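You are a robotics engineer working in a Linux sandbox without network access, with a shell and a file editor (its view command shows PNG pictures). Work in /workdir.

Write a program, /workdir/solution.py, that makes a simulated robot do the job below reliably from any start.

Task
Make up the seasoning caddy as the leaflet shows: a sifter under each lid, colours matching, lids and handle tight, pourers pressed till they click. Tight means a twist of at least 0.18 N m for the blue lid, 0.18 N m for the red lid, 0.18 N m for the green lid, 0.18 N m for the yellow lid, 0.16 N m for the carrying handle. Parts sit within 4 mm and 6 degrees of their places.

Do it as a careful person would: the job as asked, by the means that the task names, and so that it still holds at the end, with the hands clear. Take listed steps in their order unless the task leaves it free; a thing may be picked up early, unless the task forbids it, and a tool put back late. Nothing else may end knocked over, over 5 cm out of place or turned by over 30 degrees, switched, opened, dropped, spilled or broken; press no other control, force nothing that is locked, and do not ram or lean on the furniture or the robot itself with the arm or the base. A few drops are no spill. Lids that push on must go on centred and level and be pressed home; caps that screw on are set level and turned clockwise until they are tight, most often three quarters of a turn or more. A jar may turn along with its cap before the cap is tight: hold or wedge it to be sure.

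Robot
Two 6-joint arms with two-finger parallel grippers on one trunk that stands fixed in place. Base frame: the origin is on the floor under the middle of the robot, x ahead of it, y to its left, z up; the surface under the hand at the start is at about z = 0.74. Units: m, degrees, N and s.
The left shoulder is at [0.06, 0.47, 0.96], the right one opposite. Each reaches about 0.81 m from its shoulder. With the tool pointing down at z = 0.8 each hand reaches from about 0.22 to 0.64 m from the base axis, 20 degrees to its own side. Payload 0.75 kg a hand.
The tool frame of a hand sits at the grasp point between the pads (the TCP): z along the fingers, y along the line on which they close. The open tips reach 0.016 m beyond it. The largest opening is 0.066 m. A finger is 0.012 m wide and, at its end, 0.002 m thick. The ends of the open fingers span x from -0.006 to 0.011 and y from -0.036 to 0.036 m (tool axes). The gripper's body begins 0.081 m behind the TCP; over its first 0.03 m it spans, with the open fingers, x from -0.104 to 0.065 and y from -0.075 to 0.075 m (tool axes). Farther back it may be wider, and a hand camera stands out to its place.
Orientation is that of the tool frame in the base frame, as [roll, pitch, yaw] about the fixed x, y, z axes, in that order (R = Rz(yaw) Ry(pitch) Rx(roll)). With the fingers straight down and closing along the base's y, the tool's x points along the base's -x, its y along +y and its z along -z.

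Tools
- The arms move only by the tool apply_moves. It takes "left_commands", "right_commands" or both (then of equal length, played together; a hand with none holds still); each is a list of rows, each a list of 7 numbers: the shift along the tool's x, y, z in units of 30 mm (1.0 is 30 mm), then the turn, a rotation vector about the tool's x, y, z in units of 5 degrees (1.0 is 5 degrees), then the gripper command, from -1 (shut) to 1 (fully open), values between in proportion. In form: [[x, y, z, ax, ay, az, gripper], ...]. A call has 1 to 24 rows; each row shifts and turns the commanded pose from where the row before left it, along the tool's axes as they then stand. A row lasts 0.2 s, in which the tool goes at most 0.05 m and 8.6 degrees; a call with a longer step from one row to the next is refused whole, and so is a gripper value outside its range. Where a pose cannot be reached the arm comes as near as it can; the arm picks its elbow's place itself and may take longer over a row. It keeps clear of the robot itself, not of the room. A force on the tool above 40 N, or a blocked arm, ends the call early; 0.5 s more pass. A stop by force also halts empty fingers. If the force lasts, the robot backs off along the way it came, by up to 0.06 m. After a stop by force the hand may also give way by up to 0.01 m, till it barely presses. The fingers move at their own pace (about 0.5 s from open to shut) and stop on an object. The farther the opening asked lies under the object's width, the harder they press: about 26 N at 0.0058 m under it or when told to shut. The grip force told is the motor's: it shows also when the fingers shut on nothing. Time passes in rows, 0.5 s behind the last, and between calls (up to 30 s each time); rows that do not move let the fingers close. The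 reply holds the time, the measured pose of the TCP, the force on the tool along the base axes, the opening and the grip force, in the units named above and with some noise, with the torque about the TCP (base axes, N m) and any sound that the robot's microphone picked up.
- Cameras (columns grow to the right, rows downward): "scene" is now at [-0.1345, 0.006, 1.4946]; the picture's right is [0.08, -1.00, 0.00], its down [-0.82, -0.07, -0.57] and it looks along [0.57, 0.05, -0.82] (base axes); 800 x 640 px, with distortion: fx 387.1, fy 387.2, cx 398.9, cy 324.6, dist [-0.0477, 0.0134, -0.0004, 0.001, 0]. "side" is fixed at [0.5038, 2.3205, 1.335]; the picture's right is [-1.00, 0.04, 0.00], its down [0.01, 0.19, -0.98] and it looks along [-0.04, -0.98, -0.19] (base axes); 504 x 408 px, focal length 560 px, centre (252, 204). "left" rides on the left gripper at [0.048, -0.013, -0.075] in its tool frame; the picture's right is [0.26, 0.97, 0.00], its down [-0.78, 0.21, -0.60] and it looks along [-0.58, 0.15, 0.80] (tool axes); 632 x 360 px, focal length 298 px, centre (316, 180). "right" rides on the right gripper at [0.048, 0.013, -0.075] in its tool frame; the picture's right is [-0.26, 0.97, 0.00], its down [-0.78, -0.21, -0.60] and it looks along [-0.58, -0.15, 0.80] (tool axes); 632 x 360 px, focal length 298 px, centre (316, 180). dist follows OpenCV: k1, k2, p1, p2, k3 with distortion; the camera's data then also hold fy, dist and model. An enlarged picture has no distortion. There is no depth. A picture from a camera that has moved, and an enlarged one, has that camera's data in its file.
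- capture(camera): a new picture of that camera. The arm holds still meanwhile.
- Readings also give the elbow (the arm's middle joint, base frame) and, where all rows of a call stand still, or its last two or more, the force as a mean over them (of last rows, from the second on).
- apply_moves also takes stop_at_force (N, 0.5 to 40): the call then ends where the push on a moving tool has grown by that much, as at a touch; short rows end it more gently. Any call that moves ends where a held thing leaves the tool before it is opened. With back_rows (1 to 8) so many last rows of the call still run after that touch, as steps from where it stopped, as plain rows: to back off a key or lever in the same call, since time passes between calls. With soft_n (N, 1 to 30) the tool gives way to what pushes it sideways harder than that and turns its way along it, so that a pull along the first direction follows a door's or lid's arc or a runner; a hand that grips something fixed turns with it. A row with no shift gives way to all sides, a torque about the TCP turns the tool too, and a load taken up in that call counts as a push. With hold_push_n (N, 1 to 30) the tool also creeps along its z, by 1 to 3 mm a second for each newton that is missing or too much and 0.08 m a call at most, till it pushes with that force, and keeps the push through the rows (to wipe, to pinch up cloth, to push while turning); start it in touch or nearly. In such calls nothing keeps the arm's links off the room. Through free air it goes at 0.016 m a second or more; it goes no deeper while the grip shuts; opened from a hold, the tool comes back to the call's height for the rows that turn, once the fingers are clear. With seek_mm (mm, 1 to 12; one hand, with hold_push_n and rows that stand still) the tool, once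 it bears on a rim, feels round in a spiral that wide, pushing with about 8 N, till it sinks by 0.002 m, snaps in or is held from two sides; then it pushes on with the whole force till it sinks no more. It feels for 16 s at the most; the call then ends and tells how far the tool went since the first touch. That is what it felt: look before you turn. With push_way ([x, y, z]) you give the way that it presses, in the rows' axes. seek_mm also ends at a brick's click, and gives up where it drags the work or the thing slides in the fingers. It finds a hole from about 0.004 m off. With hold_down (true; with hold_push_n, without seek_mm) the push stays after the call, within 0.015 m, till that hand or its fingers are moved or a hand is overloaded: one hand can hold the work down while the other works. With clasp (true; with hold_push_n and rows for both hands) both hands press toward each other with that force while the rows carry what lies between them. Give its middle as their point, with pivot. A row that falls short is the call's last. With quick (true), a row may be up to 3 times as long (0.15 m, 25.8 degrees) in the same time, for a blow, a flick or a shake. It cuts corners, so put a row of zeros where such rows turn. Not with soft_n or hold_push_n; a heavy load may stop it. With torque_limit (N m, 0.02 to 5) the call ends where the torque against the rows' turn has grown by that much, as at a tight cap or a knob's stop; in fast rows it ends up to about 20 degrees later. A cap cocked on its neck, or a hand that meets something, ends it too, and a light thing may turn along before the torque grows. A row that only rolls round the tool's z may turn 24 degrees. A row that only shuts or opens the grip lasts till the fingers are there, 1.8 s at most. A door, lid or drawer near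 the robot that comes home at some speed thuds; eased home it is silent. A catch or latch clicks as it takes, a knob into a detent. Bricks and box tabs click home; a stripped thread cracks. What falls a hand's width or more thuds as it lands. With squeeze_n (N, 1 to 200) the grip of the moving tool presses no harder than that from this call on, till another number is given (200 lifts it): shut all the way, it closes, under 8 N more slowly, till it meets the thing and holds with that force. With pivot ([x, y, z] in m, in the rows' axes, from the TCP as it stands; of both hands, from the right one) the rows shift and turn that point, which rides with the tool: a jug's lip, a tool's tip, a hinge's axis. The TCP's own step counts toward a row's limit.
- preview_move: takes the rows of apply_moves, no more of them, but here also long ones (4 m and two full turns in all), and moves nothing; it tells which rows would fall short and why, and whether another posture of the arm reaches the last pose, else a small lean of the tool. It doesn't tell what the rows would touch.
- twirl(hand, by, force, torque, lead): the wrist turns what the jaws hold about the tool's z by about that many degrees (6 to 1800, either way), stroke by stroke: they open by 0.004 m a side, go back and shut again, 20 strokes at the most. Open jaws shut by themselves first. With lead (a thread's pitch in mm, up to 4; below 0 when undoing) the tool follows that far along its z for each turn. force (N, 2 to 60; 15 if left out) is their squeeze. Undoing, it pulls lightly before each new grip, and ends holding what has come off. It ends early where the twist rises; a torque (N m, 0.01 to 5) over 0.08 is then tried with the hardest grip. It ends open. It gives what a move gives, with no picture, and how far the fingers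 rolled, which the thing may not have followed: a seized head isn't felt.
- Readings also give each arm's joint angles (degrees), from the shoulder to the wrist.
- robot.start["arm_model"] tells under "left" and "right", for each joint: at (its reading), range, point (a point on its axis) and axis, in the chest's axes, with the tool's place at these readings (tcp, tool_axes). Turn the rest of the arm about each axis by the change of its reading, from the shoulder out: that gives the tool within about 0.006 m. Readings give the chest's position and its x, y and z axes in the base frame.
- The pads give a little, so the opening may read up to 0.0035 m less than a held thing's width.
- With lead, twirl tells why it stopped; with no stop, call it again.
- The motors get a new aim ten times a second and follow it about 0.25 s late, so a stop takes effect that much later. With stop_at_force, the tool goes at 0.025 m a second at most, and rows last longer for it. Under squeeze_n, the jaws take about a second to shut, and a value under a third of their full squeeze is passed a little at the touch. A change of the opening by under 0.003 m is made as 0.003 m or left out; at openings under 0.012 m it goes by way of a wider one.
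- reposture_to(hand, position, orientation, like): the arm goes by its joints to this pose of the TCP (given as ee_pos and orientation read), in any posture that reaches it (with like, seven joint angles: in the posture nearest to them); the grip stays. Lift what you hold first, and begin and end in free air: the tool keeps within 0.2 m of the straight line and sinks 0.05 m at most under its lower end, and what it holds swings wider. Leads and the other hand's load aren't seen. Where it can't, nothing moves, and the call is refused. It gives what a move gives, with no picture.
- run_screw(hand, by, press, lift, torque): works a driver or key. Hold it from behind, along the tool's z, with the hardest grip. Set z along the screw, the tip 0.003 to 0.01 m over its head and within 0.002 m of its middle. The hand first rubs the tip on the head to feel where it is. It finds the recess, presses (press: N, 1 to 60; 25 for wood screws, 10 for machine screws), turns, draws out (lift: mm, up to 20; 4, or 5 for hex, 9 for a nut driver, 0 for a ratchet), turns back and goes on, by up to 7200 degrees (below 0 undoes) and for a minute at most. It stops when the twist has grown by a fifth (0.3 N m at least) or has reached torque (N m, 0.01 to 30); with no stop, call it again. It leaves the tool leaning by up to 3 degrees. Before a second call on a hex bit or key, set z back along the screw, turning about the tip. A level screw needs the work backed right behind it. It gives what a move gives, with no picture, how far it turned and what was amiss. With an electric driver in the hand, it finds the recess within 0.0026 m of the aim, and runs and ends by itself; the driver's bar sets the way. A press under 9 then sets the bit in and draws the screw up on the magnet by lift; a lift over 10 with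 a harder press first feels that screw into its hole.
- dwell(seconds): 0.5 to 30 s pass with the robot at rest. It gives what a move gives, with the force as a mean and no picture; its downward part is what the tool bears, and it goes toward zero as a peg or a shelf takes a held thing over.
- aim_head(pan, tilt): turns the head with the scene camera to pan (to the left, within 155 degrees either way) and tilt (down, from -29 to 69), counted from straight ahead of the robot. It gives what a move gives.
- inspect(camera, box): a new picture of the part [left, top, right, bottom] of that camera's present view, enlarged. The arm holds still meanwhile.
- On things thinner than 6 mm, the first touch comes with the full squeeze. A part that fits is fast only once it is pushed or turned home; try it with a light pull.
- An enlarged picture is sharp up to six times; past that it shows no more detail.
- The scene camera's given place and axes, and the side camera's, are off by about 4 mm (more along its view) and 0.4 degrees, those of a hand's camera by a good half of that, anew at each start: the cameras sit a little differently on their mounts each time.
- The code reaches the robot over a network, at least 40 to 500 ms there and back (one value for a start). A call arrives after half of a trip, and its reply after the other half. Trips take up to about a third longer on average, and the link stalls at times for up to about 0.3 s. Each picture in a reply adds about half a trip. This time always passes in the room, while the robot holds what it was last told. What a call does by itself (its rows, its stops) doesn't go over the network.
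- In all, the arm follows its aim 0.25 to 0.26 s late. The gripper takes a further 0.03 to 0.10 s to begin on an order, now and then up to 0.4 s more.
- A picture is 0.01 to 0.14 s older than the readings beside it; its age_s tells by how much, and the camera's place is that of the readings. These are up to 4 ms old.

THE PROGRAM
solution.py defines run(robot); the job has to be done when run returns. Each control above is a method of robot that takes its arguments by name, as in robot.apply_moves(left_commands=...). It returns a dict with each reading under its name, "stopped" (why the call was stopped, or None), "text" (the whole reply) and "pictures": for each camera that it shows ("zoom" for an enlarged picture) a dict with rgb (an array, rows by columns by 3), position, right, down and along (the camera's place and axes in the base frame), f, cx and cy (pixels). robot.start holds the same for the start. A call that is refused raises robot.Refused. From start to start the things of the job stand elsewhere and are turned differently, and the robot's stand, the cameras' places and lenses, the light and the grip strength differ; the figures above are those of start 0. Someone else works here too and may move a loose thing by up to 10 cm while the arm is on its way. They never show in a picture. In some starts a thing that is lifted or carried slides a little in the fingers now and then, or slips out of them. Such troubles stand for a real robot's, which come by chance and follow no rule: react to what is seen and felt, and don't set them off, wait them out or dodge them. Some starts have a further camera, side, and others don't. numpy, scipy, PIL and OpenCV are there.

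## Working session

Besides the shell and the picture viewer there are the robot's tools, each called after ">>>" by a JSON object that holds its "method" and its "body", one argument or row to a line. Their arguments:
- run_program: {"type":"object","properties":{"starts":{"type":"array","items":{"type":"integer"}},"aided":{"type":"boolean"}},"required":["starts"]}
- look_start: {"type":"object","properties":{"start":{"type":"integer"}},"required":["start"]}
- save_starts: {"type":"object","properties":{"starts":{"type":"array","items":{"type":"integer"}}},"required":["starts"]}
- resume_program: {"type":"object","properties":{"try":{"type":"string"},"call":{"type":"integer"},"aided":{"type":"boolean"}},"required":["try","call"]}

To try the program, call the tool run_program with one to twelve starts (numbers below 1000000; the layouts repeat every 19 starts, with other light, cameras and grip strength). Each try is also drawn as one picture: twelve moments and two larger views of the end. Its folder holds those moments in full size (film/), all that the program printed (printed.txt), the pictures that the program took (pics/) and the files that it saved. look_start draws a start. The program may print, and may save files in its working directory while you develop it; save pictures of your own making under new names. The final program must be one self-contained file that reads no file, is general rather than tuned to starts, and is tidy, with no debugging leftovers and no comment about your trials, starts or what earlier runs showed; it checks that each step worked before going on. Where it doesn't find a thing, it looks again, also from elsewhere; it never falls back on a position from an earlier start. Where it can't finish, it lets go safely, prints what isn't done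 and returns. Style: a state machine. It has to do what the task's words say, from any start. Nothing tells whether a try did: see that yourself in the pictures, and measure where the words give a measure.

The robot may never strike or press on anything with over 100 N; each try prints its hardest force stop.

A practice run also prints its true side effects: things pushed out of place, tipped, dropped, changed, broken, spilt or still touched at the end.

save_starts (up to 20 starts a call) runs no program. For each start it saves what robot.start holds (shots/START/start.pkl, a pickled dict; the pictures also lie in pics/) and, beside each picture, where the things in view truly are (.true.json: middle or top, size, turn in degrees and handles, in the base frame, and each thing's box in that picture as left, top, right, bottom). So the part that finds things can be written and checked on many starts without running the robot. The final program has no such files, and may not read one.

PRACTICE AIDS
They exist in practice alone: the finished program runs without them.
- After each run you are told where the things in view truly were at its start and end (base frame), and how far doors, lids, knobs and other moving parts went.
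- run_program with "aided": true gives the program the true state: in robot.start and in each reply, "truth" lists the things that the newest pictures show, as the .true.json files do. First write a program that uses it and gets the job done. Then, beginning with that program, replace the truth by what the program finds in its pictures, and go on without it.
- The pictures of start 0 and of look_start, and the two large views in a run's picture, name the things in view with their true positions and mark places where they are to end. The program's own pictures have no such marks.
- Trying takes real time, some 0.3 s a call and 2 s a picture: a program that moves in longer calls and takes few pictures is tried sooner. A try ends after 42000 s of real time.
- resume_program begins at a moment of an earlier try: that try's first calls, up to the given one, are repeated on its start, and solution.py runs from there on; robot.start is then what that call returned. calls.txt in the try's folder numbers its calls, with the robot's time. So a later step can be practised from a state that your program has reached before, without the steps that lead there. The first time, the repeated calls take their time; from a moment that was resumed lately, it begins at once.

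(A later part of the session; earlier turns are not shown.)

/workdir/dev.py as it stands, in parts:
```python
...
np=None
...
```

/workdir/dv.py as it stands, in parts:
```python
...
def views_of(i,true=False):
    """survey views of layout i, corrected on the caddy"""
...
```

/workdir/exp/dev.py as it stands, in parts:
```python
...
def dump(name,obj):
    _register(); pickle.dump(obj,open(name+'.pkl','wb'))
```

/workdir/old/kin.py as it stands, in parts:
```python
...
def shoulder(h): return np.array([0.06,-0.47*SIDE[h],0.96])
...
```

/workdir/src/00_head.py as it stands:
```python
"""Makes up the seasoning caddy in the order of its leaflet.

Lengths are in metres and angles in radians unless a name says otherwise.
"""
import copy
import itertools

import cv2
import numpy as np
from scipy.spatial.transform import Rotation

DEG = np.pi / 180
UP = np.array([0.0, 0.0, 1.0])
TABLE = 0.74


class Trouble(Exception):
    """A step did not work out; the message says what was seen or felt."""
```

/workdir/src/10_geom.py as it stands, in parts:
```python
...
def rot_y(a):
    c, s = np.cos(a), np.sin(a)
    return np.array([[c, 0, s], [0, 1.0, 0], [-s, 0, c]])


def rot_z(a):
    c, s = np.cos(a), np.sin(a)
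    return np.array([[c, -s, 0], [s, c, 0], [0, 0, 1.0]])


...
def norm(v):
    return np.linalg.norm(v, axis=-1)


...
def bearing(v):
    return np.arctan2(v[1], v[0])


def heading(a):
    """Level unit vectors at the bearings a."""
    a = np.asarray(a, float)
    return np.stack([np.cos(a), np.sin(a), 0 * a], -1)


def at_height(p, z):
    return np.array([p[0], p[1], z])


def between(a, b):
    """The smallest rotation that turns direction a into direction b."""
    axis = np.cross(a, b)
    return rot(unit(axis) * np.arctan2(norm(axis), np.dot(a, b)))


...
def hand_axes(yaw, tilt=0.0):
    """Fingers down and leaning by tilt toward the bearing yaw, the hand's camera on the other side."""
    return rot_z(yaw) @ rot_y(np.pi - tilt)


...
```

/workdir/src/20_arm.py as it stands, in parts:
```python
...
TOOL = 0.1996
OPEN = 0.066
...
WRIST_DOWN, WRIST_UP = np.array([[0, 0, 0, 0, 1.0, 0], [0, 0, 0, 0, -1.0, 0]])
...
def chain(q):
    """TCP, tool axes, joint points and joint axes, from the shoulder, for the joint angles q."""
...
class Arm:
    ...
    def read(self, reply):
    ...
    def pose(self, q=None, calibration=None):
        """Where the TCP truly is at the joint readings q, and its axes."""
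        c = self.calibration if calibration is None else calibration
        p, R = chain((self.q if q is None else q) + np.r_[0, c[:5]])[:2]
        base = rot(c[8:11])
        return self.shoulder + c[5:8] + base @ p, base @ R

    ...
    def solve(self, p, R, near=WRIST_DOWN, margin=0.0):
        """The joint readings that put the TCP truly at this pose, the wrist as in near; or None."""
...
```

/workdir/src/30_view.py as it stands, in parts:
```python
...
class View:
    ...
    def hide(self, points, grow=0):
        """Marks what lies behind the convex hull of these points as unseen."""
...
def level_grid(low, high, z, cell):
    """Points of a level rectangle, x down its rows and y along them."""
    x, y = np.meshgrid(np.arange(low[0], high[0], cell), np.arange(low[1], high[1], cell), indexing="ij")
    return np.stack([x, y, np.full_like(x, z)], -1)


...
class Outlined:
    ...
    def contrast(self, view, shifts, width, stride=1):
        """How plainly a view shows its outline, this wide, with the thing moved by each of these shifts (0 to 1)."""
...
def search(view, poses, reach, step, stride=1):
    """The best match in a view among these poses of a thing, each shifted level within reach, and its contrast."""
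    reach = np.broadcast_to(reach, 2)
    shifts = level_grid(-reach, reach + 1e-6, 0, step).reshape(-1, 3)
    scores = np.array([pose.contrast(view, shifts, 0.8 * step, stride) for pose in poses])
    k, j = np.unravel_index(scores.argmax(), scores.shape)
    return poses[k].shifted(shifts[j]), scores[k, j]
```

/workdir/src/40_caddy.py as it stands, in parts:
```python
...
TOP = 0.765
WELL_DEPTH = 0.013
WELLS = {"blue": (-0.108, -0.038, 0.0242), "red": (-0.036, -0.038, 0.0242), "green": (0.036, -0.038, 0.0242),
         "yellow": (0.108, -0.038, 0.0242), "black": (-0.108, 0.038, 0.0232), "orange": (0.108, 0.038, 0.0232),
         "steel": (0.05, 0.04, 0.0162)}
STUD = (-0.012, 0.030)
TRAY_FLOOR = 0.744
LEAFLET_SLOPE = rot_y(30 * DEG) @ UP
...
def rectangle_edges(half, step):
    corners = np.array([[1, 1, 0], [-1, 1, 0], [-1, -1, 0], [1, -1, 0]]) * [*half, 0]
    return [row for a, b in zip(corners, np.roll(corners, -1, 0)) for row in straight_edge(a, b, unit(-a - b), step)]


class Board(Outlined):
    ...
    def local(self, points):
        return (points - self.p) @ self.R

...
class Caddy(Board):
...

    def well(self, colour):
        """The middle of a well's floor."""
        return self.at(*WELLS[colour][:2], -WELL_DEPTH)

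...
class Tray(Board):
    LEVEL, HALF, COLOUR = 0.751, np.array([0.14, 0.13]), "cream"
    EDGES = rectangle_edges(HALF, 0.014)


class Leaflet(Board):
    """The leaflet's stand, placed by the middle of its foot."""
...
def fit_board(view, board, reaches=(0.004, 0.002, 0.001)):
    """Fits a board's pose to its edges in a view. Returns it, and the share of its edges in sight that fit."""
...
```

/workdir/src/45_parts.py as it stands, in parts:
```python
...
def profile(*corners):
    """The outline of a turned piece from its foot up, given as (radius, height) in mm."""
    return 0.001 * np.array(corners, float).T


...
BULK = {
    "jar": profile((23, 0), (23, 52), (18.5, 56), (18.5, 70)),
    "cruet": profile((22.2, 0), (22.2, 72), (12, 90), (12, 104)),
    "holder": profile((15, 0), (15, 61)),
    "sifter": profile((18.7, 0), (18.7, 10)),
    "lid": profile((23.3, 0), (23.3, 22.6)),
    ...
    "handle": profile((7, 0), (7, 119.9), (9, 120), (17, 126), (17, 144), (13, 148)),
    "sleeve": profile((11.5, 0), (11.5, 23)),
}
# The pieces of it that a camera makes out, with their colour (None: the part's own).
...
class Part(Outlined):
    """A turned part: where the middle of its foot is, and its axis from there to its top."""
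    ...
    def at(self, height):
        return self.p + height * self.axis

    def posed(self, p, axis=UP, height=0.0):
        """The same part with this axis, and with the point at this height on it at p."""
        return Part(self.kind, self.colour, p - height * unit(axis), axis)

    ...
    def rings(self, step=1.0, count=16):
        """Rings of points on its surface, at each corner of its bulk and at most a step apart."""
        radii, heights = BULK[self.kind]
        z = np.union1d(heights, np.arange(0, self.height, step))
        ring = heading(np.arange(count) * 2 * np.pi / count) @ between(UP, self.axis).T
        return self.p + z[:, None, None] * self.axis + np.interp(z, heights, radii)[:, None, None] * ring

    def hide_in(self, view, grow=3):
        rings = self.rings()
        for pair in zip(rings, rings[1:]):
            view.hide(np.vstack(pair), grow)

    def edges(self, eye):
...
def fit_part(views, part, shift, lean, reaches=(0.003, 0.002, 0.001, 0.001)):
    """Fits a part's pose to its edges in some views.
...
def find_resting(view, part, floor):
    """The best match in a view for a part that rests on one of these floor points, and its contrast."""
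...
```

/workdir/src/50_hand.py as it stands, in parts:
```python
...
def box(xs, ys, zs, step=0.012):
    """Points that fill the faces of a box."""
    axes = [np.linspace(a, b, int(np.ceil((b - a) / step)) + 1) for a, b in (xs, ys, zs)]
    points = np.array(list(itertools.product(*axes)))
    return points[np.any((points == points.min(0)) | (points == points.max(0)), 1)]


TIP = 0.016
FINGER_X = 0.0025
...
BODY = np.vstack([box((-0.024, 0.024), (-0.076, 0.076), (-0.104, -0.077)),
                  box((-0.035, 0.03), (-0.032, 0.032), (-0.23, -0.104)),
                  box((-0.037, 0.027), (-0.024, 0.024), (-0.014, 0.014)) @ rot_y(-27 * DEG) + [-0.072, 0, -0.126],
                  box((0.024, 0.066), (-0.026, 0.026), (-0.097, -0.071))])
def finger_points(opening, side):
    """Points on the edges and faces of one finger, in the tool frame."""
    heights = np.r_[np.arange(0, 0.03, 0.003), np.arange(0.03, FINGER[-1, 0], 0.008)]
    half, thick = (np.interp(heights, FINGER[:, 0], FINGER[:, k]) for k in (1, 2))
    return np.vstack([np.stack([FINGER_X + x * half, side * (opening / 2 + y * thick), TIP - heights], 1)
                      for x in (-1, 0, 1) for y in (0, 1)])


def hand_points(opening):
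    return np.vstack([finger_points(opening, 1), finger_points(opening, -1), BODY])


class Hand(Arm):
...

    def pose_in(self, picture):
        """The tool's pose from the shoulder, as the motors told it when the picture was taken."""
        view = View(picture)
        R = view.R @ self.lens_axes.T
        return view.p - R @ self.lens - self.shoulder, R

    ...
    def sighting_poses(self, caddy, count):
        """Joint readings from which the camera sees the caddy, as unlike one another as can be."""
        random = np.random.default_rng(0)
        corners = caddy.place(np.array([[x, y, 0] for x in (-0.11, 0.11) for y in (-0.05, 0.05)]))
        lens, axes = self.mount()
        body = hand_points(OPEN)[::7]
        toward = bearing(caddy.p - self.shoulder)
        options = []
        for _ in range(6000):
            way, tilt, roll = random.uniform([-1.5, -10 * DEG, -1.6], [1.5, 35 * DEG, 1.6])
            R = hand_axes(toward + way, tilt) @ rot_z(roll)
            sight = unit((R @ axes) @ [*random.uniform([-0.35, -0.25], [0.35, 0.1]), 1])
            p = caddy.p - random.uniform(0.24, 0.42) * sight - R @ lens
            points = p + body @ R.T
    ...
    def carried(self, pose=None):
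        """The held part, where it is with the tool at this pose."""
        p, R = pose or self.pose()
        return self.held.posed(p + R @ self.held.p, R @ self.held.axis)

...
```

```bash
cd /workdir && python3 - <<'E'
s=open('src/00_head.py').read()
s=s.replace('import itertools\n','import itertools\nfrom collections import namedtuple\n').replace('from scipy.spatial.transform','from scipy.sparse import csgraph, csr_matrix\nfrom scipy.spatial import cKDTree\nfrom scipy.spatial.transform')
open('src/00_head.py','w').write(s)
s=open('src/40_caddy.py').read()
s=s.replace('STUD = (-0.012, 0.030)\n','SITES = {name: well[:2] for name, well in WELLS.items()} | {"stud": (-0.012, 0.030)}\n')
s=s.replace('''    def well(self, colour):
        """The middle of a well's floor."""
        return self.at(*WELLS[colour][:2], -WELL_DEPTH)''','''    def site(self, name, height=0.0):
        """The point over a well or the stud at this height above the wells' floors."""
        return self.at(*SITES[name], height - WELL_DEPTH)''')
s=s.replace('''    EDGES = rectangle_edges(HALF, 0.014)
''','''    # Its near side shows down to the foot of the wall.
    EDGES = [(point - 0.007 * UP * (inward[0] > 0.5), inward, along) for point, inward, along in rectangle_edges(HALF, 0.014)]
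''')
open('src/40_caddy.py','w').write(s)
s=open('src/45_parts.py').read()
s=s.replace('''    "sleeve": profile((11.5, 0), (11.5, 23)),''','''    "sleeve": profile((11.5, 0), (11.5, 23)),
    "stud": profile((11, 0), (11, 2), (4, 2.1), (4, 17)),''')
open('src/45_parts.py','w').write(s)
E
cat > src/55_world.py <<'E'


# ---------------------------------------------------------------- the table as last seen

SPICES = ("blue", "red", "green", "yellow")
SAUCES = ("black", "orange")
# Each part with its site on the caddy, in the leaflet's order.
ASSEMBLY = ([(Part("jar", c), c) for c in SPICES] + [(Part("sifter", "white"), c) for c in SPICES]
            + [(Part("lid", c), c) for c in SPICES] + [(Part("cruet", c), c) for c in SAUCES]
            + [(Part("pourer", c), c) for c in SAUCES] + [(Part("holder", "steel"), "steel"), (Part("handle", "wood"), "stud")])
SLEEVE = (0.1, 0.07)


class World:
    """What stands on the table: the boards, the loose parts, and the parts on the caddy."""

    def __init__(self, caddy):
        self.caddy = caddy
        self.leaflet = self.edge = None
        self.trays = {}
        self.loose = []
        self.fitted = {}

    def seat(self, part, site, height):
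        return part.posed(self.caddy.site(site, height))

    def fit(self, part, site, height):
        self.fitted[part.kind, site] = (part, site, height)

    def on_caddy(self, kind, site):
        return self.seat(*self.fitted[kind, site])

    def sleeve(self):
        return Part("sleeve", "steel", at_height(self.trays["right"].at(*SLEEVE), TRAY_FLOOR))

    def parts(self):
        return self.loose + [self.seat(*entry) for entry in self.fitted.values()]

    def floor(self, points):
        """The points of the table or of a tray that lie straight under these."""
        points = np.array(points, float)
        points[..., 2] = np.where(np.any([tray.outside(points) < 0 for tray in self.trays.values()], 0), TRAY_FLOOR, TABLE)
        return points


class Relief:
    """The heights of all that stands on the table, on a grid."""

    CELL, LOW = 0.002, np.array([0.0, -0.9])
    GRID = level_grid(LOW, (1.0, 0.9), TABLE, CELL)

    def __init__(self, world, without=(), caddy=True):
        heights = np.full(self.GRID.shape[:2], TABLE, np.float32)
        for tray in world.trays.values():
            outside = tray.outside(self.GRID)
            heights[outside < 0] = Tray.LEVEL
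            heights[outside < -0.004] = TRAY_FLOOR
        behind, aside = np.moveaxis(world.leaflet.local(self.GRID)[..., :2], -1, 0)
        slope = np.minimum((behind + 0.006) / LEAFLET_SLOPE[0], Leaflet.LENGTH) * LEAFLET_SLOPE[2]
        heights = np.maximum(heights, np.float32(TABLE + slope * (np.abs(aside) < Leaflet.WIDTH / 2 + 0.005)))
        parts = [world.sleeve()] + [part for part in world.loose if part not in without]
        if caddy:
            heights[world.caddy.outside(self.GRID) < 0] = TOP
            parts += [world.seat(*entry) for key, entry in world.fitted.items() if key not in without]
            parts.append(Part("stud", "steel", world.caddy.site("stud", WELL_DEPTH)))
        slices = [np.vstack(pair) for part in parts for pair in itertools.pairwise(part.rings(0.006, 24))]
        layer = np.zeros_like(heights)
        for points in sorted(slices, key=lambda points: points[:, 2].max()):
            hull = cv2.convexHull(np.int32(np.rint((points[:, 1::-1] - self.LOW[::-1]) / self.CELL)))
            cv2.fillConvexPoly(layer, hull, points[:, 2].max())
        self.grown = {0: np.maximum(heights, layer)}

    def cells(self, points):
        index = np.rint((points[..., :2] - self.LOW) / self.CELL).astype(int)
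        return tuple(np.clip(index[..., k], 0, self.GRID.shape[k] - 1) for k in (0, 1))

    def under(self, points, margin):
        """The height of the tallest thing within a margin of each point, seen from above."""
        size = round(margin / self.CELL)
        if size not in self.grown:
            y, x = np.ogrid[-size:size + 1, -size:size + 1]
            self.grown[size] = cv2.dilate(self.grown[0], np.uint8(x * x + y * y <= size * size + 1))
        return self.grown[size][self.cells(points)]

    def clears(self, points, margin, above=0.001):
        return bool(np.all(points[..., 2] > self.under(points, margin) + above))

    def bare_room(self, height):
        """For each cell, how far off the nearest thing higher than this is; below zero inside one."""
        bare = np.uint8(self.grown[0] <= height)
        return self.CELL * (cv2.distanceTransform(bare, cv2.DIST_L2, 5) - cv2.distanceTransform(1 - bare, cv2.DIST_L2, 5))
E
cat > src/60_plan.py <<'E'


# ---------------------------------------------------------------- planning

# How a part is gripped: at which heights along it, how far the fingertips reach past its axis there,
# and at which angles in degrees between the fingers and that axis.
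Grip = namedtuple("Grip", "heights overlap angles")
GRIPS = {
    "jar": Grip((0.043,), 0.008, (0, 10, 20, 30, 40, -20)),
    "cruet": Grip((0.062,), 0.008, (0, 10, 20, 30, 40, -20)),
    "holder": Grip((0.045,), 0.008, (0, 10, 20, 30, 40, -20)),
    "sifter": Grip((0.007,), 0.0035, (0, 10, 20, 30, 40, -20, -35)),
    "lid": Grip((0.014,), 0.008, (0, 10, 20, 30, 40, -20, -35)),
    "pourer": Grip((0.016,), 0.005, (45, 55, 65, 75, 90, -45, -55, -65)),
    "handle": Grip((0.095, 0.075, 0.05), 0.005, (90, 75, 105, 60, 120, -90, -75, -105, -60, -120)),
}
JAR_HOLD = Grip((0.028,), 0.007, (50, 57, 64))
KNOB = Grip((0.136,), 0.008, (0,))
TURNS = {"lid": Grip((0.014,), 0.008, (0, 10, 20, 30)), "handle": Grip((0.136,), 0.008, (0, 10, 20))}
TIGHTEN = Grip((0.0155,), 0.007, (20, 30, 40))
SPINS = np.arange(0, 360, 10) * DEG
# Walls between the caddy's wells that the fingers can pinch, and what speaks against each.
WALLS = {(0.0, -0.038): 0.0, (-0.072, -0.038): 3.0, (0.072, -0.038): 3.0}
WALL = 0.0236

Grasp = namedtuple("Grasp", "height overlap angle")
Stance = namedtuple("Stance", "cost hand grasp p R q opening")


def grasps(grip):
    return [Grasp(height, grip.overlap, angle * DEG) for height in grip.heights for angle in grip.angles]


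def width_at(part, height):
    return 2 * np.interp(height, *BULK[part.kind][::-1])


def grasp_point(part, grasp, R):
    """Where the TCP lies when the tool, with the axes R, grips the part so."""
    return part.at(grasp.height) - R @ [FINGER_X, 0, TIP - grasp.overlap]


def grasp_axes(part, grasp, spin):
    frame = np.eye(3) if part.upright else rot_z(bearing(part.axis)) @ rot_y(np.pi / 2)
    return between(frame[:, 2], part.axis) @ frame @ hand_axes(spin, grasp.angle)


def strain(q):
    """What speaks against a posture: an arm near its stretch, and a wrist near its limits."""
    limits = np.r_[q[2] - 45 * DEG, q[4] - 22 * DEG, 112 * DEG - q[4], 70 * DEG - abs(q[3]), 140 * DEG - abs(q[5])]
    return np.maximum(-limits, 0) @ [0.15, 0.15, 0.1, 0.02, 0.02] / DEG


def crowding(relief, points, margins=(0.012, 0.008, 0.006, 0.004, 0.002), costs=(0, 0.3, 0.8, 2, 6)):
    """What speaks against having these points where they are; infinite if they touch something."""
    return next((cost for margin, cost in zip(margins, costs) if relief.clears(points, margin)), np.inf)


def stance_at(hand, relief, part, grasp, R, rise, near=WRIST_DOWN):
    """The stance in which a hand with the axes R grips a part and can rise straight up; None if it cannot."""
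    p = grasp_point(part, grasp, R)
    q = hand.solve(p, R, near, 2 * DEG)
    top = None if q is None else hand.solve(p + rise * UP, R, q, 0.5 * DEG)
    if top is None:
        return None
    cost = strain(q) + crowding(relief, hand.body(q) - 0.005 * UP, (0.024, 0.016, 0.01), (0, 0.5, 2))
    if cost == np.inf:
        return None
    width = width_at(part, grasp.height)
    extra, opening = min((crowding(relief, p + fingers(width + gap) @ R.T) + penalty, width + gap)
                         for gap, penalty in ((0.016, 0), (0.011, 0.6), (0.007, 2)))
    return Stance(cost + extra, hand, grasp, p, R, q, opening) if extra < np.inf else None


def stances(hand, relief, part, grasp, rise):
    """The stances for a grasp all round a part, best first."""
    found = []
    for spin in SPINS[:1] - 0 if False else SPINS:
        R = grasp_axes(part, grasp, spin)
        # Fingers that close level, or nearly, keep a lying part from rolling away.
        roll = abs(np.arcsin(R[2, 1]))
        stance = roll < 35 * DEG and (part.upright or R[2, 2] < 0) and stance_at(hand, relief, part, grasp, R, rise)
        if stance:
            found.append(stance._replace(cost=stance.cost + 4 * roll + 0.2 * abs(stance.q[5])))
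    return sorted(found, key=lambda stance: stance.cost)


def awkwardness(part, grip, grasp):
    """What speaks against a grasp wherever it is made: a lean of the hand, and a hold far from the first choice."""
    angle = abs(grasp.angle) / DEG
    lean = angle / 25 if part.kind not in ("pourer", "handle") else abs(angle - grip.angles[0]) / 30
    return lean + (grasp.angle < 0) + 40 * abs(grasp.height - grip.heights[0])


def plan_pick(hands, relief, part):
    """Stances in which to pick a part up, best first."""
    grip = GRIPS[part.kind]
    found = [stance._replace(cost=stance.cost + awkwardness(part, grip, grasp))
             for hand in hands for grasp in grasps(grip) for stance in stances(hand, relief, part, grasp, 0.04)[:2]]
    return sorted(found, key=lambda stance: stance.cost)


def plan_transfer(hands, relief, part, target):
    """The best pair of stances that picks a part up and sets it down as target, and its cost; or None."""
    best = (np.inf, None, None)
    places = {}
    for pick in plan_pick(hands, relief, part):
        key = (pick.hand, pick.grasp)
        if pick.cost < best[0] and key not in places:
            places[key] = stances(pick.hand, relief, target, pick.grasp, 0.035)[:4]
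        for place in places.get(key, []):
            cost = pick.cost + place.cost + 0.2 * norm(place.q - pick.q)
            if cost < best[0]:
                best = (cost, pick, place)
    return best if best[1] else None


def free_spots(world, relief, part, toward):
    """The part set down on bare, flat places, those nearest to a point first."""
    grid = level_grid((world.edge.p[0] + 0.05, -0.5), (0.6, 0.7), TABLE, 0.02).reshape(-1, 3)
    floor = world.floor(grid)
    room = np.where(floor[:, 2] > TABLE, *(relief.bare_room(z + 0.001)[relief.cells(grid)] for z in (TRAY_FLOOR, TABLE)))
    floor = floor[room > part.radius + 0.018]
    return [part.posed(point) for point in floor[np.argsort(norm(floor - at_height(toward, TABLE)))]]


def plan_relay(world, hands, relief, part, target):
    """A transfer to a free spot from which a hand can bring the part to its target, and its cost; or None."""
    best = None
    for giver, taker in itertools.permutations(hands):
        middle = (0.45 * giver.shoulder + 0.55 * taker.shoulder) * [0, 1, 1] + [0.3, 0, 0]
        for spot in free_spots(world, relief, part, middle)[:24:4] if plan_pick([giver], relief, part) else []:
            second = plan_transfer([taker], relief, spot, target)
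            first = second and plan_transfer([giver], relief, part, spot)
            if first and (best is None or first[0] + second[0] < best[0]):
                best = (first[0] + second[0], *first[1:], spot)
    return best


def sweeps(hand, relief, part, grasp, step):
    """Runs of stances in which a hand turns an upright part clockwise, by a step from each to the next."""
    runs = []
    for spin in np.arange(0, -4 * np.pi, -step):
        last = runs[-1][-1].q if runs and runs[-1] else WRIST_DOWN
        stance = stance_at(hand, relief, part, grasp, grasp_axes(part, grasp, spin), 0.025, last)
        if stance and runs and (not runs[-1] or np.abs(stance.q - last).max() < 3 * step):
            runs[-1].append(stance)
        else:
            runs.append([])
    return [run for run in runs if len(run) > 1]


def plan_stroke(hands, relief, part):
    """The longest easy run of stances that turns a part clockwise; or None."""
    best = (0.0, None)
    for hand, grasp in itertools.product(hands, grasps(TURNS[part.kind])):
        for run in sweeps(hand, relief, part, grasp, 10 * DEG):
            worth = (len(run) - 1) / (4 + np.mean([stance.cost for stance in run]))
            best = max(best, (worth, run), key=lambda option: option[0])
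    return best[1]


def gap_between(a, b, opening_a, opening_b):
    """The least distance between two hands in these stances."""
    first, second = (s.hand.points(s.q, opening) for s, opening in ((a, opening_a), (b, opening_b)))
    return cKDTree(first).query(second, distance_upper_bound=0.05)[0].min()


def plan_tightening(hands, relief, jar, lid):
    """A stance that holds a jar, a short run of stances in which the other hand turns its lid, and the cost."""
    best = (np.inf, None, None)
    width = 2 * jar.radius
    for holder, turner in itertools.permutations(hands):
        holds = [stance for grasp in grasps(JAR_HOLD) for stance in stances(holder, relief, jar, grasp, 0.055)[:4]]
        runs = [run[k:k + 5] for grasp in grasps(TIGHTEN) if holds
                for run in sweeps(turner, relief, lid, grasp, 6 * DEG) for k in range(len(run) - 4)]
        runs = {(run[0].grasp, round(run[0].q[5], 3)): run for run in runs}.values()
        pairs = [(hold.cost + np.mean([stance.cost for stance in run]), hold, run) for hold in holds for run in runs]
        for cost, hold, run in sorted(pairs, key=lambda pair: pair[0]):
            if cost >= best[0]:
                break
            if hold.R[:2, 2] @ run[2].R[:2, 2] < 0:
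                gap = min(gap_between(hold, stance, width, stance.opening) for stance in (run[0], run[-1]))
                cost += 400 * max(0.02 - gap, 0) if gap > 0.008 else np.inf
                best = min(best, (cost, hold, run), key=lambda option: option[0])
    return best if best[1] else None


def plan_handover(giver, taker, relief, handle, grasp, stud):
    """Stances in which one hand holds the handle upright in the air and the other takes its knob; or None."""
    best = (np.inf, None, None)
    knob = grasps(KNOB)[0]
    for x, y, z in itertools.product((0.3, 0.38), stud[1] + np.array([-0.08, 0, 0.08, 0.16]), (0.82, 0.87, 0.92)):
        held = handle.posed(np.array([x, y, z]))
        if not relief.clears(held.rings()[0], 0.03, 0.03):
            continue
        gives = stances(giver, relief, held, grasp, 0.0)[:4]
        takes = stances(taker, relief, held, knob, 0.04)[:12:2] if gives else []
        for give, take in itertools.product(gives, takes):
            if give.cost + take.cost < best[0]:
                gap = gap_between(give, take, give.opening, take.opening)
                cost = give.cost + take.cost + (200 * max(0.025 - gap, 0) if gap > 0.01 else np.inf)
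                best = min(best, (cost, give, take), key=lambda option: option[0])
    return best if best[1] else None


def raised(hand, q, z):
    """Joint readings with the TCP lifted to this height, drawn toward the shoulder as far as that needs."""
    p, R = hand.pose(q)
    outward = heading(q[0])
    options = (hand.solve(at_height(p, z) - back * outward, R, q) for back in np.arange(0, 0.2, 0.005))
    return q if z <= p[2] else next((found for found in options if found is not None), None)


def plan_route(hand, relief, start, end, opening, others=None):
    """Joint readings to pass, up, across and down, that keep a hand and its load clear of things; or None."""
    tree = None if others is None else cKDTree(others)

    def gap(points):
        return np.inf if tree is None else tree.query(points, distance_upper_bound=0.05)[0].min()

    def passable(a, b, margin, above):
        count = int(max(norm(hand.pose(a)[0] - hand.pose(b)[0]) / 0.012, np.abs(a - b).max() / (5 * DEG))) + 2
        for q in np.linspace(a, b, count)[1:-1]:
            points = hand.points(q, opening)
            if not relief.clears(points, margin, above) or gap(points) < least_gap:
                return False
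            if hand.held and hand.held.kind in ("jar", "cruet", "holder"):
                if hand.carried(hand.pose(q)).axis[2] < np.cos(14 * DEG):
                    return False
        return True

    least_gap = min(0.03, *(0.8 * gap(hand.points(q, opening)) for q in (start, end)))
    low, high = sorted(hand.pose(q)[0][2] for q in (start, end))
    for z in np.arange(low, max(high, 1.1), 0.025):
        a, b = raised(hand, start, z), raised(hand, end, z)
        if a is not None and b is not None and passable(a, b, 0.016, 0.015):
            if passable(start, a, 0.002, 0.0) and passable(b, end, 0.002, 0.0):
                return [start, a, b, end]
    return None


def work_cost(world, hands, x, y, yaw):
    """What speaks against working on the caddy at these poses: reach for the hands, and overhang."""
    left, right = (hand.shoulder[:2] for hand in hands)
    along, across = (heading(yaw + turn)[..., :2] for turn in (0, np.pi / 2))
    leftward = across * np.sign(across[..., 1:])
    site = {name: np.stack([x, y], -1) + a * along + b * across for name, (a, b) in SITES.items()}

    def beyond(point, shoulder, reach):
        return np.maximum(norm(point - shoulder) - reach, 0) / 0.01

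    cost = 3 * beyond(site["stud"], left, 0.545) + beyond(site["steel"], left, 0.62)
    for name in SAUCES:
        cost += 1.5 * beyond(site[name], left, 0.61)
    for jar in (site[name] for name in SPICES):
        cost += beyond(jar, left, 0.65) + 0.5 * beyond(jar, right, 0.665)
        cost += 0.7 * np.minimum(beyond(jar, left, 0.575), beyond(jar, right, 0.575))
        cost += np.minimum(*(beyond(jar + a * leftward, left, 0.58) + beyond(jar - b * leftward, right, 0.58)
                             for a, b in ((0.13, 0.165), (0.165, 0.13))))
    front = x - np.abs(along[..., 0]) * Caddy.HALF[0] - np.abs(across[..., 0]) * Caddy.HALF[1]
    overhang = np.maximum(world.edge.p[0] - front, 0)
    return cost + (overhang / 0.015) ** 2 + 20 * np.abs(across[..., 0]) ** 3


def plan_slide(world, hands, relief):
    """Poses through which the caddy slides to where it is best worked on; None if it stands well enough."""
    here = world.caddy.state
    steps = np.array([0.01, 0.01, 5 * DEG])
    counts = np.array([41, 41, 72])
    index = np.indices(counts).reshape(3, -1).T
    poses = here + (index - counts // 2) * steps
    rim = np.array([row[0] for row in rectangle_edges(Caddy.HALF, 0.015)] + list(box(*zip(-Caddy.HALF, Caddy.HALF), (0, 0), 1)))
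    bare = relief.bare_room(TABLE + 0.002)
    room = np.empty(len(poses))
    for k, yaw in enumerate(poses[:counts[2], 2]):
        room[k::counts[2]] = bare[relief.cells(poses[k::counts[2], None] + rim @ rot_z(yaw).T)].min(1)
    room = np.minimum(room, poses[:, 0] - world.edge.p[0] - 0.06)
    toll = 1 + 8 * np.exp(-np.maximum(room, -0.01) / 0.005)
    start = np.ravel_multi_index(counts // 2, counts)
    usable = room >= min(0.003, room[start] - 0.002)
    links = []
    for move in itertools.product((-1, 0, 1), repeat=3):
        a = np.nonzero(usable)[0]
        to = index[a] + move
        b = np.ravel_multi_index(to.T, counts, mode=("clip", "clip", "wrap"))
        keep = usable[b] & (a != b)
        links.append(((toll[a] + toll[b])[keep] * norm(move * steps * [1, 1, 0.13]), a[keep], b[keep]))
    length, a, b = (np.concatenate(column) for column in zip(*links))
    way, before = csgraph.dijkstra(csr_matrix((length, (a, b)), (len(poses),) * 2), indices=start, return_predecessors=True)
    cost = work_cost(world, hands, *poses.T) + 200 * np.maximum(0.02 - room, 0)
    goal = np.argmin(cost + 3 * way)
    if cost[start] < cost[goal] + 3:
        return None
    path = [goal]
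    while path[-1] != start:
        path.append(before[path[-1]])
    path = poses[path[::-1]]
    path[:, 2] = np.unwrap(path[:, 2])
    path[1:-1] = (path[:-2] + path[1:-1] + path[2:]) / 3
    return [Caddy(*pose) for pose in path]


def pinch_pose(caddy, wall, flip, angle):
    R = hand_axes(caddy.yaw + flip * np.pi / 2, angle)
    return caddy.at(*wall, -0.003) - R @ [FINGER_X, 0, TIP - 0.0055], R


def plan_pinch(hands, relief, path):
    """The hand and the pinch that take the caddy farthest along a path, and how many of its poses that is."""
    best = (0.0, None, None, 0)
    for hand, wall, flip, angle in itertools.product(hands, WALLS, (1, -1), np.array([0, 12, 24, 36]) * DEG):
        qs = []
        for caddy in path:
            p, R = pinch_pose(caddy, wall, flip, angle)
            q = hand.solve(p, R, qs[-1] if qs else WRIST_DOWN, 2 * DEG)
            if q is None or hand.solve(p + 0.04 * UP, R, q) is None or not relief.clears(hand.body(q), 0.016, 0.008):
                break
            qs.append(q)
        if len(qs) > min(3, len(path) - 1):
            worth = len(qs) / (6 + WALLS[wall] + 3 * angle + np.mean([strain(q) for q in qs]))
            best = max(best, (worth, hand, (wall, flip, angle), len(qs)), key=lambda option: option[0])
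    return best[1:]
E
sed -i 's/SPINS\[:1\] - 0 if False else SPINS/SPINS/' src/60_plan.py
python3 - <<'E'
s=open('/workdir/src/50_hand.py').read()
s=s.replace('''def hand_points(opening):
    return np.vstack([finger_points(opening, 1), finger_points(opening, -1), BODY])
''','''@functools.cache
def fingers(opening):
    return np.vstack([finger_points(opening, 1), finger_points(opening, -1)])
''').replace("body = hand_points(OPEN)[::7]","body = BODY[::7]")
s=s.replace('''    def pose_in(self''','''    def body(self, q):
        """Points on the gripper's body and under the forearm, at these joint readings."""
        p, R = self.pose(q)
        joints = self.shoulder + chain(q)[2]
        return np.vstack([p + BODY @ R.T, np.linspace(joints[2], p - TOOL * R[:, 2], 20) - 0.05 * UP])

    def points(self, q, opening):
        """Points on the whole hand and on what it holds."""
        p, R = self.pose(q)
        load = self.held.rings(0.012).reshape(-1, 3) if self.held else np.zeros((0, 3))
        return np.vstack([self.body(q), p + np.vstack([fingers(opening), load]) @ R.T])

    def pose_in(self''')
open('/workdir/src/50_hand.py','w').write(s)
s=open('/workdir/src/00_head.py').read().replace('import itertools','import functools\nimport itertools'); open('/workdir/src/00_head.py','w').write(s)
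E
cat > t6.py <<'E'
# builds World objects for all layouts from the survey data -> tmp/worlds.pkl
from dv import *
def turned(kind,x,y,degs): return [kind(x,y,d*DEG) for d in degs]
out={}
for i in range(19):
    vs,cad,T,sh=views_of(i); y=cad.p[1]; w=World(cad)
    for k,s in (('left',1),('right',-1)):
        tr,c=search(vs[k],turned(Tray,.48,y+s*.31,range(-8,9,2)),.09,.005,2); w.trays[k]=fit_board(vs[k],tr)[0]
    gy=sum(t.p[1] for t in w.trays.values())/2; fx=min(t.p[0] for t in w.trays.values())-.14
    lf,c=search(vs['scene'],turned(Leaflet,.68,gy,range(-12,13,2)),(.12,.15),.007); w.leaflet=lf=fit_board(vs['scene'],lf,(.008,.005))[0]
    w.edge=search(vs['scene'],turned(TableEdge,fx-.08,gy,np.arange(-3,3.1,.5)),(.05,0),.003)[0]
    for k in ('left','right'):
        v=vs[k]; tr=w.trays[k]; fl=w.floor(level_grid(tr.p[:2]-.25,tr.p[:2]+.25,TABLE,.003).reshape(-1,3)); fl=fl[cad.outside(fl)>.005]
        v.hide(cad.place(box((-.15,.15),(-.075,.075),(-.025,0),1)),2); v.hide(lf.edges(v.p)[0][0],3)
        for p,site in ASSEMBLY:
            if (p.kind in('jar','cruet','pourer','holder'))!=(k=='left'): continue
            f,sc=find_resting(v,p,fl)
            if p.kind=='handle':
                g=fit_part([v],p.posed(w.sleeve().p),np.diag([.003,.003,.003]),np.diag([2,2,0])*DEG,(.005,.003,.002,.001))[0]; s2=g.contrast(v,np.zeros((1,3)),.0015)[0]
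                print(i,'handle %.2f %.2f'%(sc,s2),f.p,f.axis,(g.p-w.sleeve().p)*1e3 if s2>sc else '', 'trays',[t.p[0].round(3) for t in w.trays.values()])
                if s2>sc: f=g
            f.hide_in(v); fl=fl[~f.holds(fl+.008*UP,BULK[f.kind],.008)]; w.loose.append(f)
    out[i]=dict(caddy=cad.state,trays={k:t.state for k,t in w.trays.items()},leaflet=lf.state,edge=w.edge.state,loose=[(p.kind,p.colour,p.p,p.axis) for p in w.loose])
pickle.dump(out,open('tmp/worlds.pkl','wb'))
E
python3 t6.py
```

```text
0 handle 0.78 0.24 [ 0.6309 -0.2195  0.7548] [-0.8698 -0.4911  0.0466]  trays [np.float64(0.493), np.float64(0.496)]
1 handle 0.56 0.78 [ 0.584  -0.1844  0.754 ] [ 0.9718 -0.2355  0.0083] [-3.659  -4.948  -1.1198] trays [np.float64(0.478), np.float64(0.478)]
2 handle 0.84 0.30 [ 0.6686 -0.2454  0.7548] [-0.9654  0.2559  0.0498]  trays [np.float64(0.479), np.float64(0.485)]
3 handle 0.85 0.24 [ 0.4337 -0.2397  0.7549] [-0.9372  0.3487 -0.0048]  trays [np.float64(0.499), np.float64(0.495)]
4 handle 0.89 0.31 [ 0.5455 -0.1541  0.7525] [0.638  0.7696 0.0261]  trays [np.float64(0.497), np.float64(0.493)]
5 handle 0.68 0.32 [ 0.3523 -0.2712  0.7544] [-0.9767  0.2144  0.0031]  trays [np.float64(0.442), np.float64(0.429)]
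6 handle 0.74 0.36 [ 0.7143 -0.1504  0.755 ] [-0.9966  0.0683  0.0462]  trays [np.float64(0.545), np.float64(0.542)]
7 handle 0.75 0.37 [ 0.6203 -0.1312  0.7547] [-0.0432 -0.998   0.0472]  trays [np.float64(0.55), np.float64(0.551)]
8 handle 0.94 0.26 [ 0.5585 -0.2634  0.7574] [-0.0252 -0.9996  0.015 ]  trays [np.float64(0.447), np.float64(0.443)]
9 handle 0.79 0.35 [ 0.6664 -0.1961  0.7542] [-0.6134 -0.7881  0.0511]  trays [np.float64(0.536), np.float64(0.533)]
10 handle 0.86 0.21 [ 0.5393 -0.1889  0.7468] [0.1056 0.9893 0.1006]  trays [np.float64(0.495), np.float64(0.496)]
11 handle 0.82 0.33 [ 0.5488 -0.0652  0.7512] [ 0.751  -0.6587  0.0451]  trays [np.float64(0.475), np.float64(0.488)]
12 handle 0.90 0.31 [ 0.5814 -0.2226  0.75  ] [0.4505 0.8908 0.0592]  trays [np.float64(0.523), np.float64(0.524)]
13 handle 0.61 0.82 [ 0.5781 -0.2921  0.7528] [ 0.9165 -0.3992  0.026 ] [-6.1004  0.1867 -3.2244] trays [np.float64(0.495), np.float64(0.48)]
14 handle 0.92 0.34 [ 0.3819 -0.2441  0.7451] [-0.0605  0.9912  0.1179]  trays [np.float64(0.54), np.float64(0.531)]
15 handle 0.81 0.32 [ 0.6976 -0.1481  0.7538] [-0.9339 -0.3521  0.0613]  trays [np.float64(0.541), np.float64(0.521)]
16 handle 0.80 0.31 [ 0.6727 -0.3283  0.7555] [-0.7267  0.6858  0.0402]  trays [np.float64(0.534), np.float64(0.526)]
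17 handle 0.88 0.32 [ 0.51   -0.3263  0.7543] [ 0.998  -0.0634  0.0003]  trays [np.float64(0.472), np.float64(0.482)]
18 handle 0.81 0.29 [ 0.6244 -0.3656  0.7523] [-0.7197  0.6896  0.0807]  trays [np.float64(0.496), np.float64(0.494)]
```

```bash
cd /workdir && ls -la src exp tmp | head -100 && wc -l src/*.py
```

```text
exp:
total 84
drwxr-xr-x  2 agent agent 4096 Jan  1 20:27 .
drwxr-xr-x 10 agent agent 4096 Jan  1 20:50 ..
-rw-r--r--  1 agent agent 1848 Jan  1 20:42 base.py
-rw-r--r--  1 agent agent 1065 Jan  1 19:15 dev.py
-rw-r--r--  1 agent agent 1721 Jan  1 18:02 e1.py
-rw-r--r--  1 agent agent 1003 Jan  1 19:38 e10.py
-rw-r--r--  1 agent agent 1381 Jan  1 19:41 e11.py
-rw-r--r--  1 agent agent 1528 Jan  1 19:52 e12.py
-rw-r--r--  1 agent agent 1635 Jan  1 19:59 e13.py
-rw-r--r--  1 agent agent 1852 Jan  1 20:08 e14.py
-rw-r--r--  1 agent agent 2061 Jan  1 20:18 e15.py
-rw-r--r--  1 agent agent  792 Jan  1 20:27 e16.py
-rw-r--r--  1 agent agent 1313 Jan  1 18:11 e2.py
-rw-r--r--  1 agent agent 1069 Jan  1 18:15 e3.py
-rw-r--r--  1 agent agent  632 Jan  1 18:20 e4.py
-rw-r--r--  1 agent agent  836 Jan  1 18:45 e5.py
-rw-r--r--  1 agent agent  740 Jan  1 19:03 e6.py
-rw-r--r--  1 agent agent 1707 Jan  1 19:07 e7.py
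-rw-r--r--  1 agent agent 1493 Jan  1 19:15 e8.py
-rw-r--r--  1 agent agent 1133 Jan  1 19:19 e9.py
-rw-r--r--  1 agent agent 2074 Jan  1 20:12 prim.py

src:
total 92
drwxr-xr-x  2 agent agent  4096 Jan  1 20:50 .
drwxr-xr-x 10 agent agent  4096 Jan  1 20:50 ..
-rw-r--r--  1 agent agent   544 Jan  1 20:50 00_head.py
-rw-r--r--  1 agent agent  2320 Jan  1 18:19 10_geom.py
-rw-r--r--  1 agent agent 11177 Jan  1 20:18 20_arm.py
-rw-r--r--  1 agent agent  9871 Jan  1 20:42 30_view.py
-rw-r--r--  1 agent agent  6274 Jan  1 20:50 40_caddy.py
-rw-r--r--  1 agent agent  9451 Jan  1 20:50 45_parts.py
-rw-r--r--  1 agent agent  7255 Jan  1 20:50 50_hand.py
-rw-r--r--  1 agent agent  4300 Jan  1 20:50 55_world.py
-rw-r--r--  1 agent agent 16375 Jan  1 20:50 60_plan.py

tmp:
total 21652
drwxr-xr-x  2 agent agent    4096 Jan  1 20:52 .
drwxr-xr-x 10 agent agent    4096 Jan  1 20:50 ..
-rw-r--r--  1 agent agent 1433366 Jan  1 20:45 a.png
-rw-r--r--  1 agent agent 1178095 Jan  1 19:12 b.png
-rw-r--r--  1 agent agent 1003299 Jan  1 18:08 cal0.pkl
-rw-r--r--  1 agent agent 1067468 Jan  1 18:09 cal13.pkl
-rw-r--r--  1 agent agent 1026908 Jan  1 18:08 cal8.pkl
-rw-r--r--  1 agent agent 2890589 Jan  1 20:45 left.png
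-rw-r--r--  1 agent agent 3979845 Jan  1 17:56 m0.png
-rw-r--r--  1 agent agent 2458444 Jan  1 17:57 m1.png
-rw-r--r--  1 agent agent 3596866 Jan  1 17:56 m2.png
-rw-r--r--  1 agent agent  731282 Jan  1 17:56 m3.png
-rw-r--r--  1 agent agent 2724700 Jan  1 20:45 right.png
-rw-r--r--  1 agent agent    1574 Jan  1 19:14 t.py
-rw-r--r--  1 agent agent   45358 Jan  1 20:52 worlds.pkl
   24 src/00_head.py
   88 src/10_geom.py
  231 src/20_arm.py
  201 src/30_view.py
  138 src/40_caddy.py
  193 src/45_parts.py
  154 src/50_hand.py
   91 src/55_world.py
  323 src/60_plan.py
 1443 total
```

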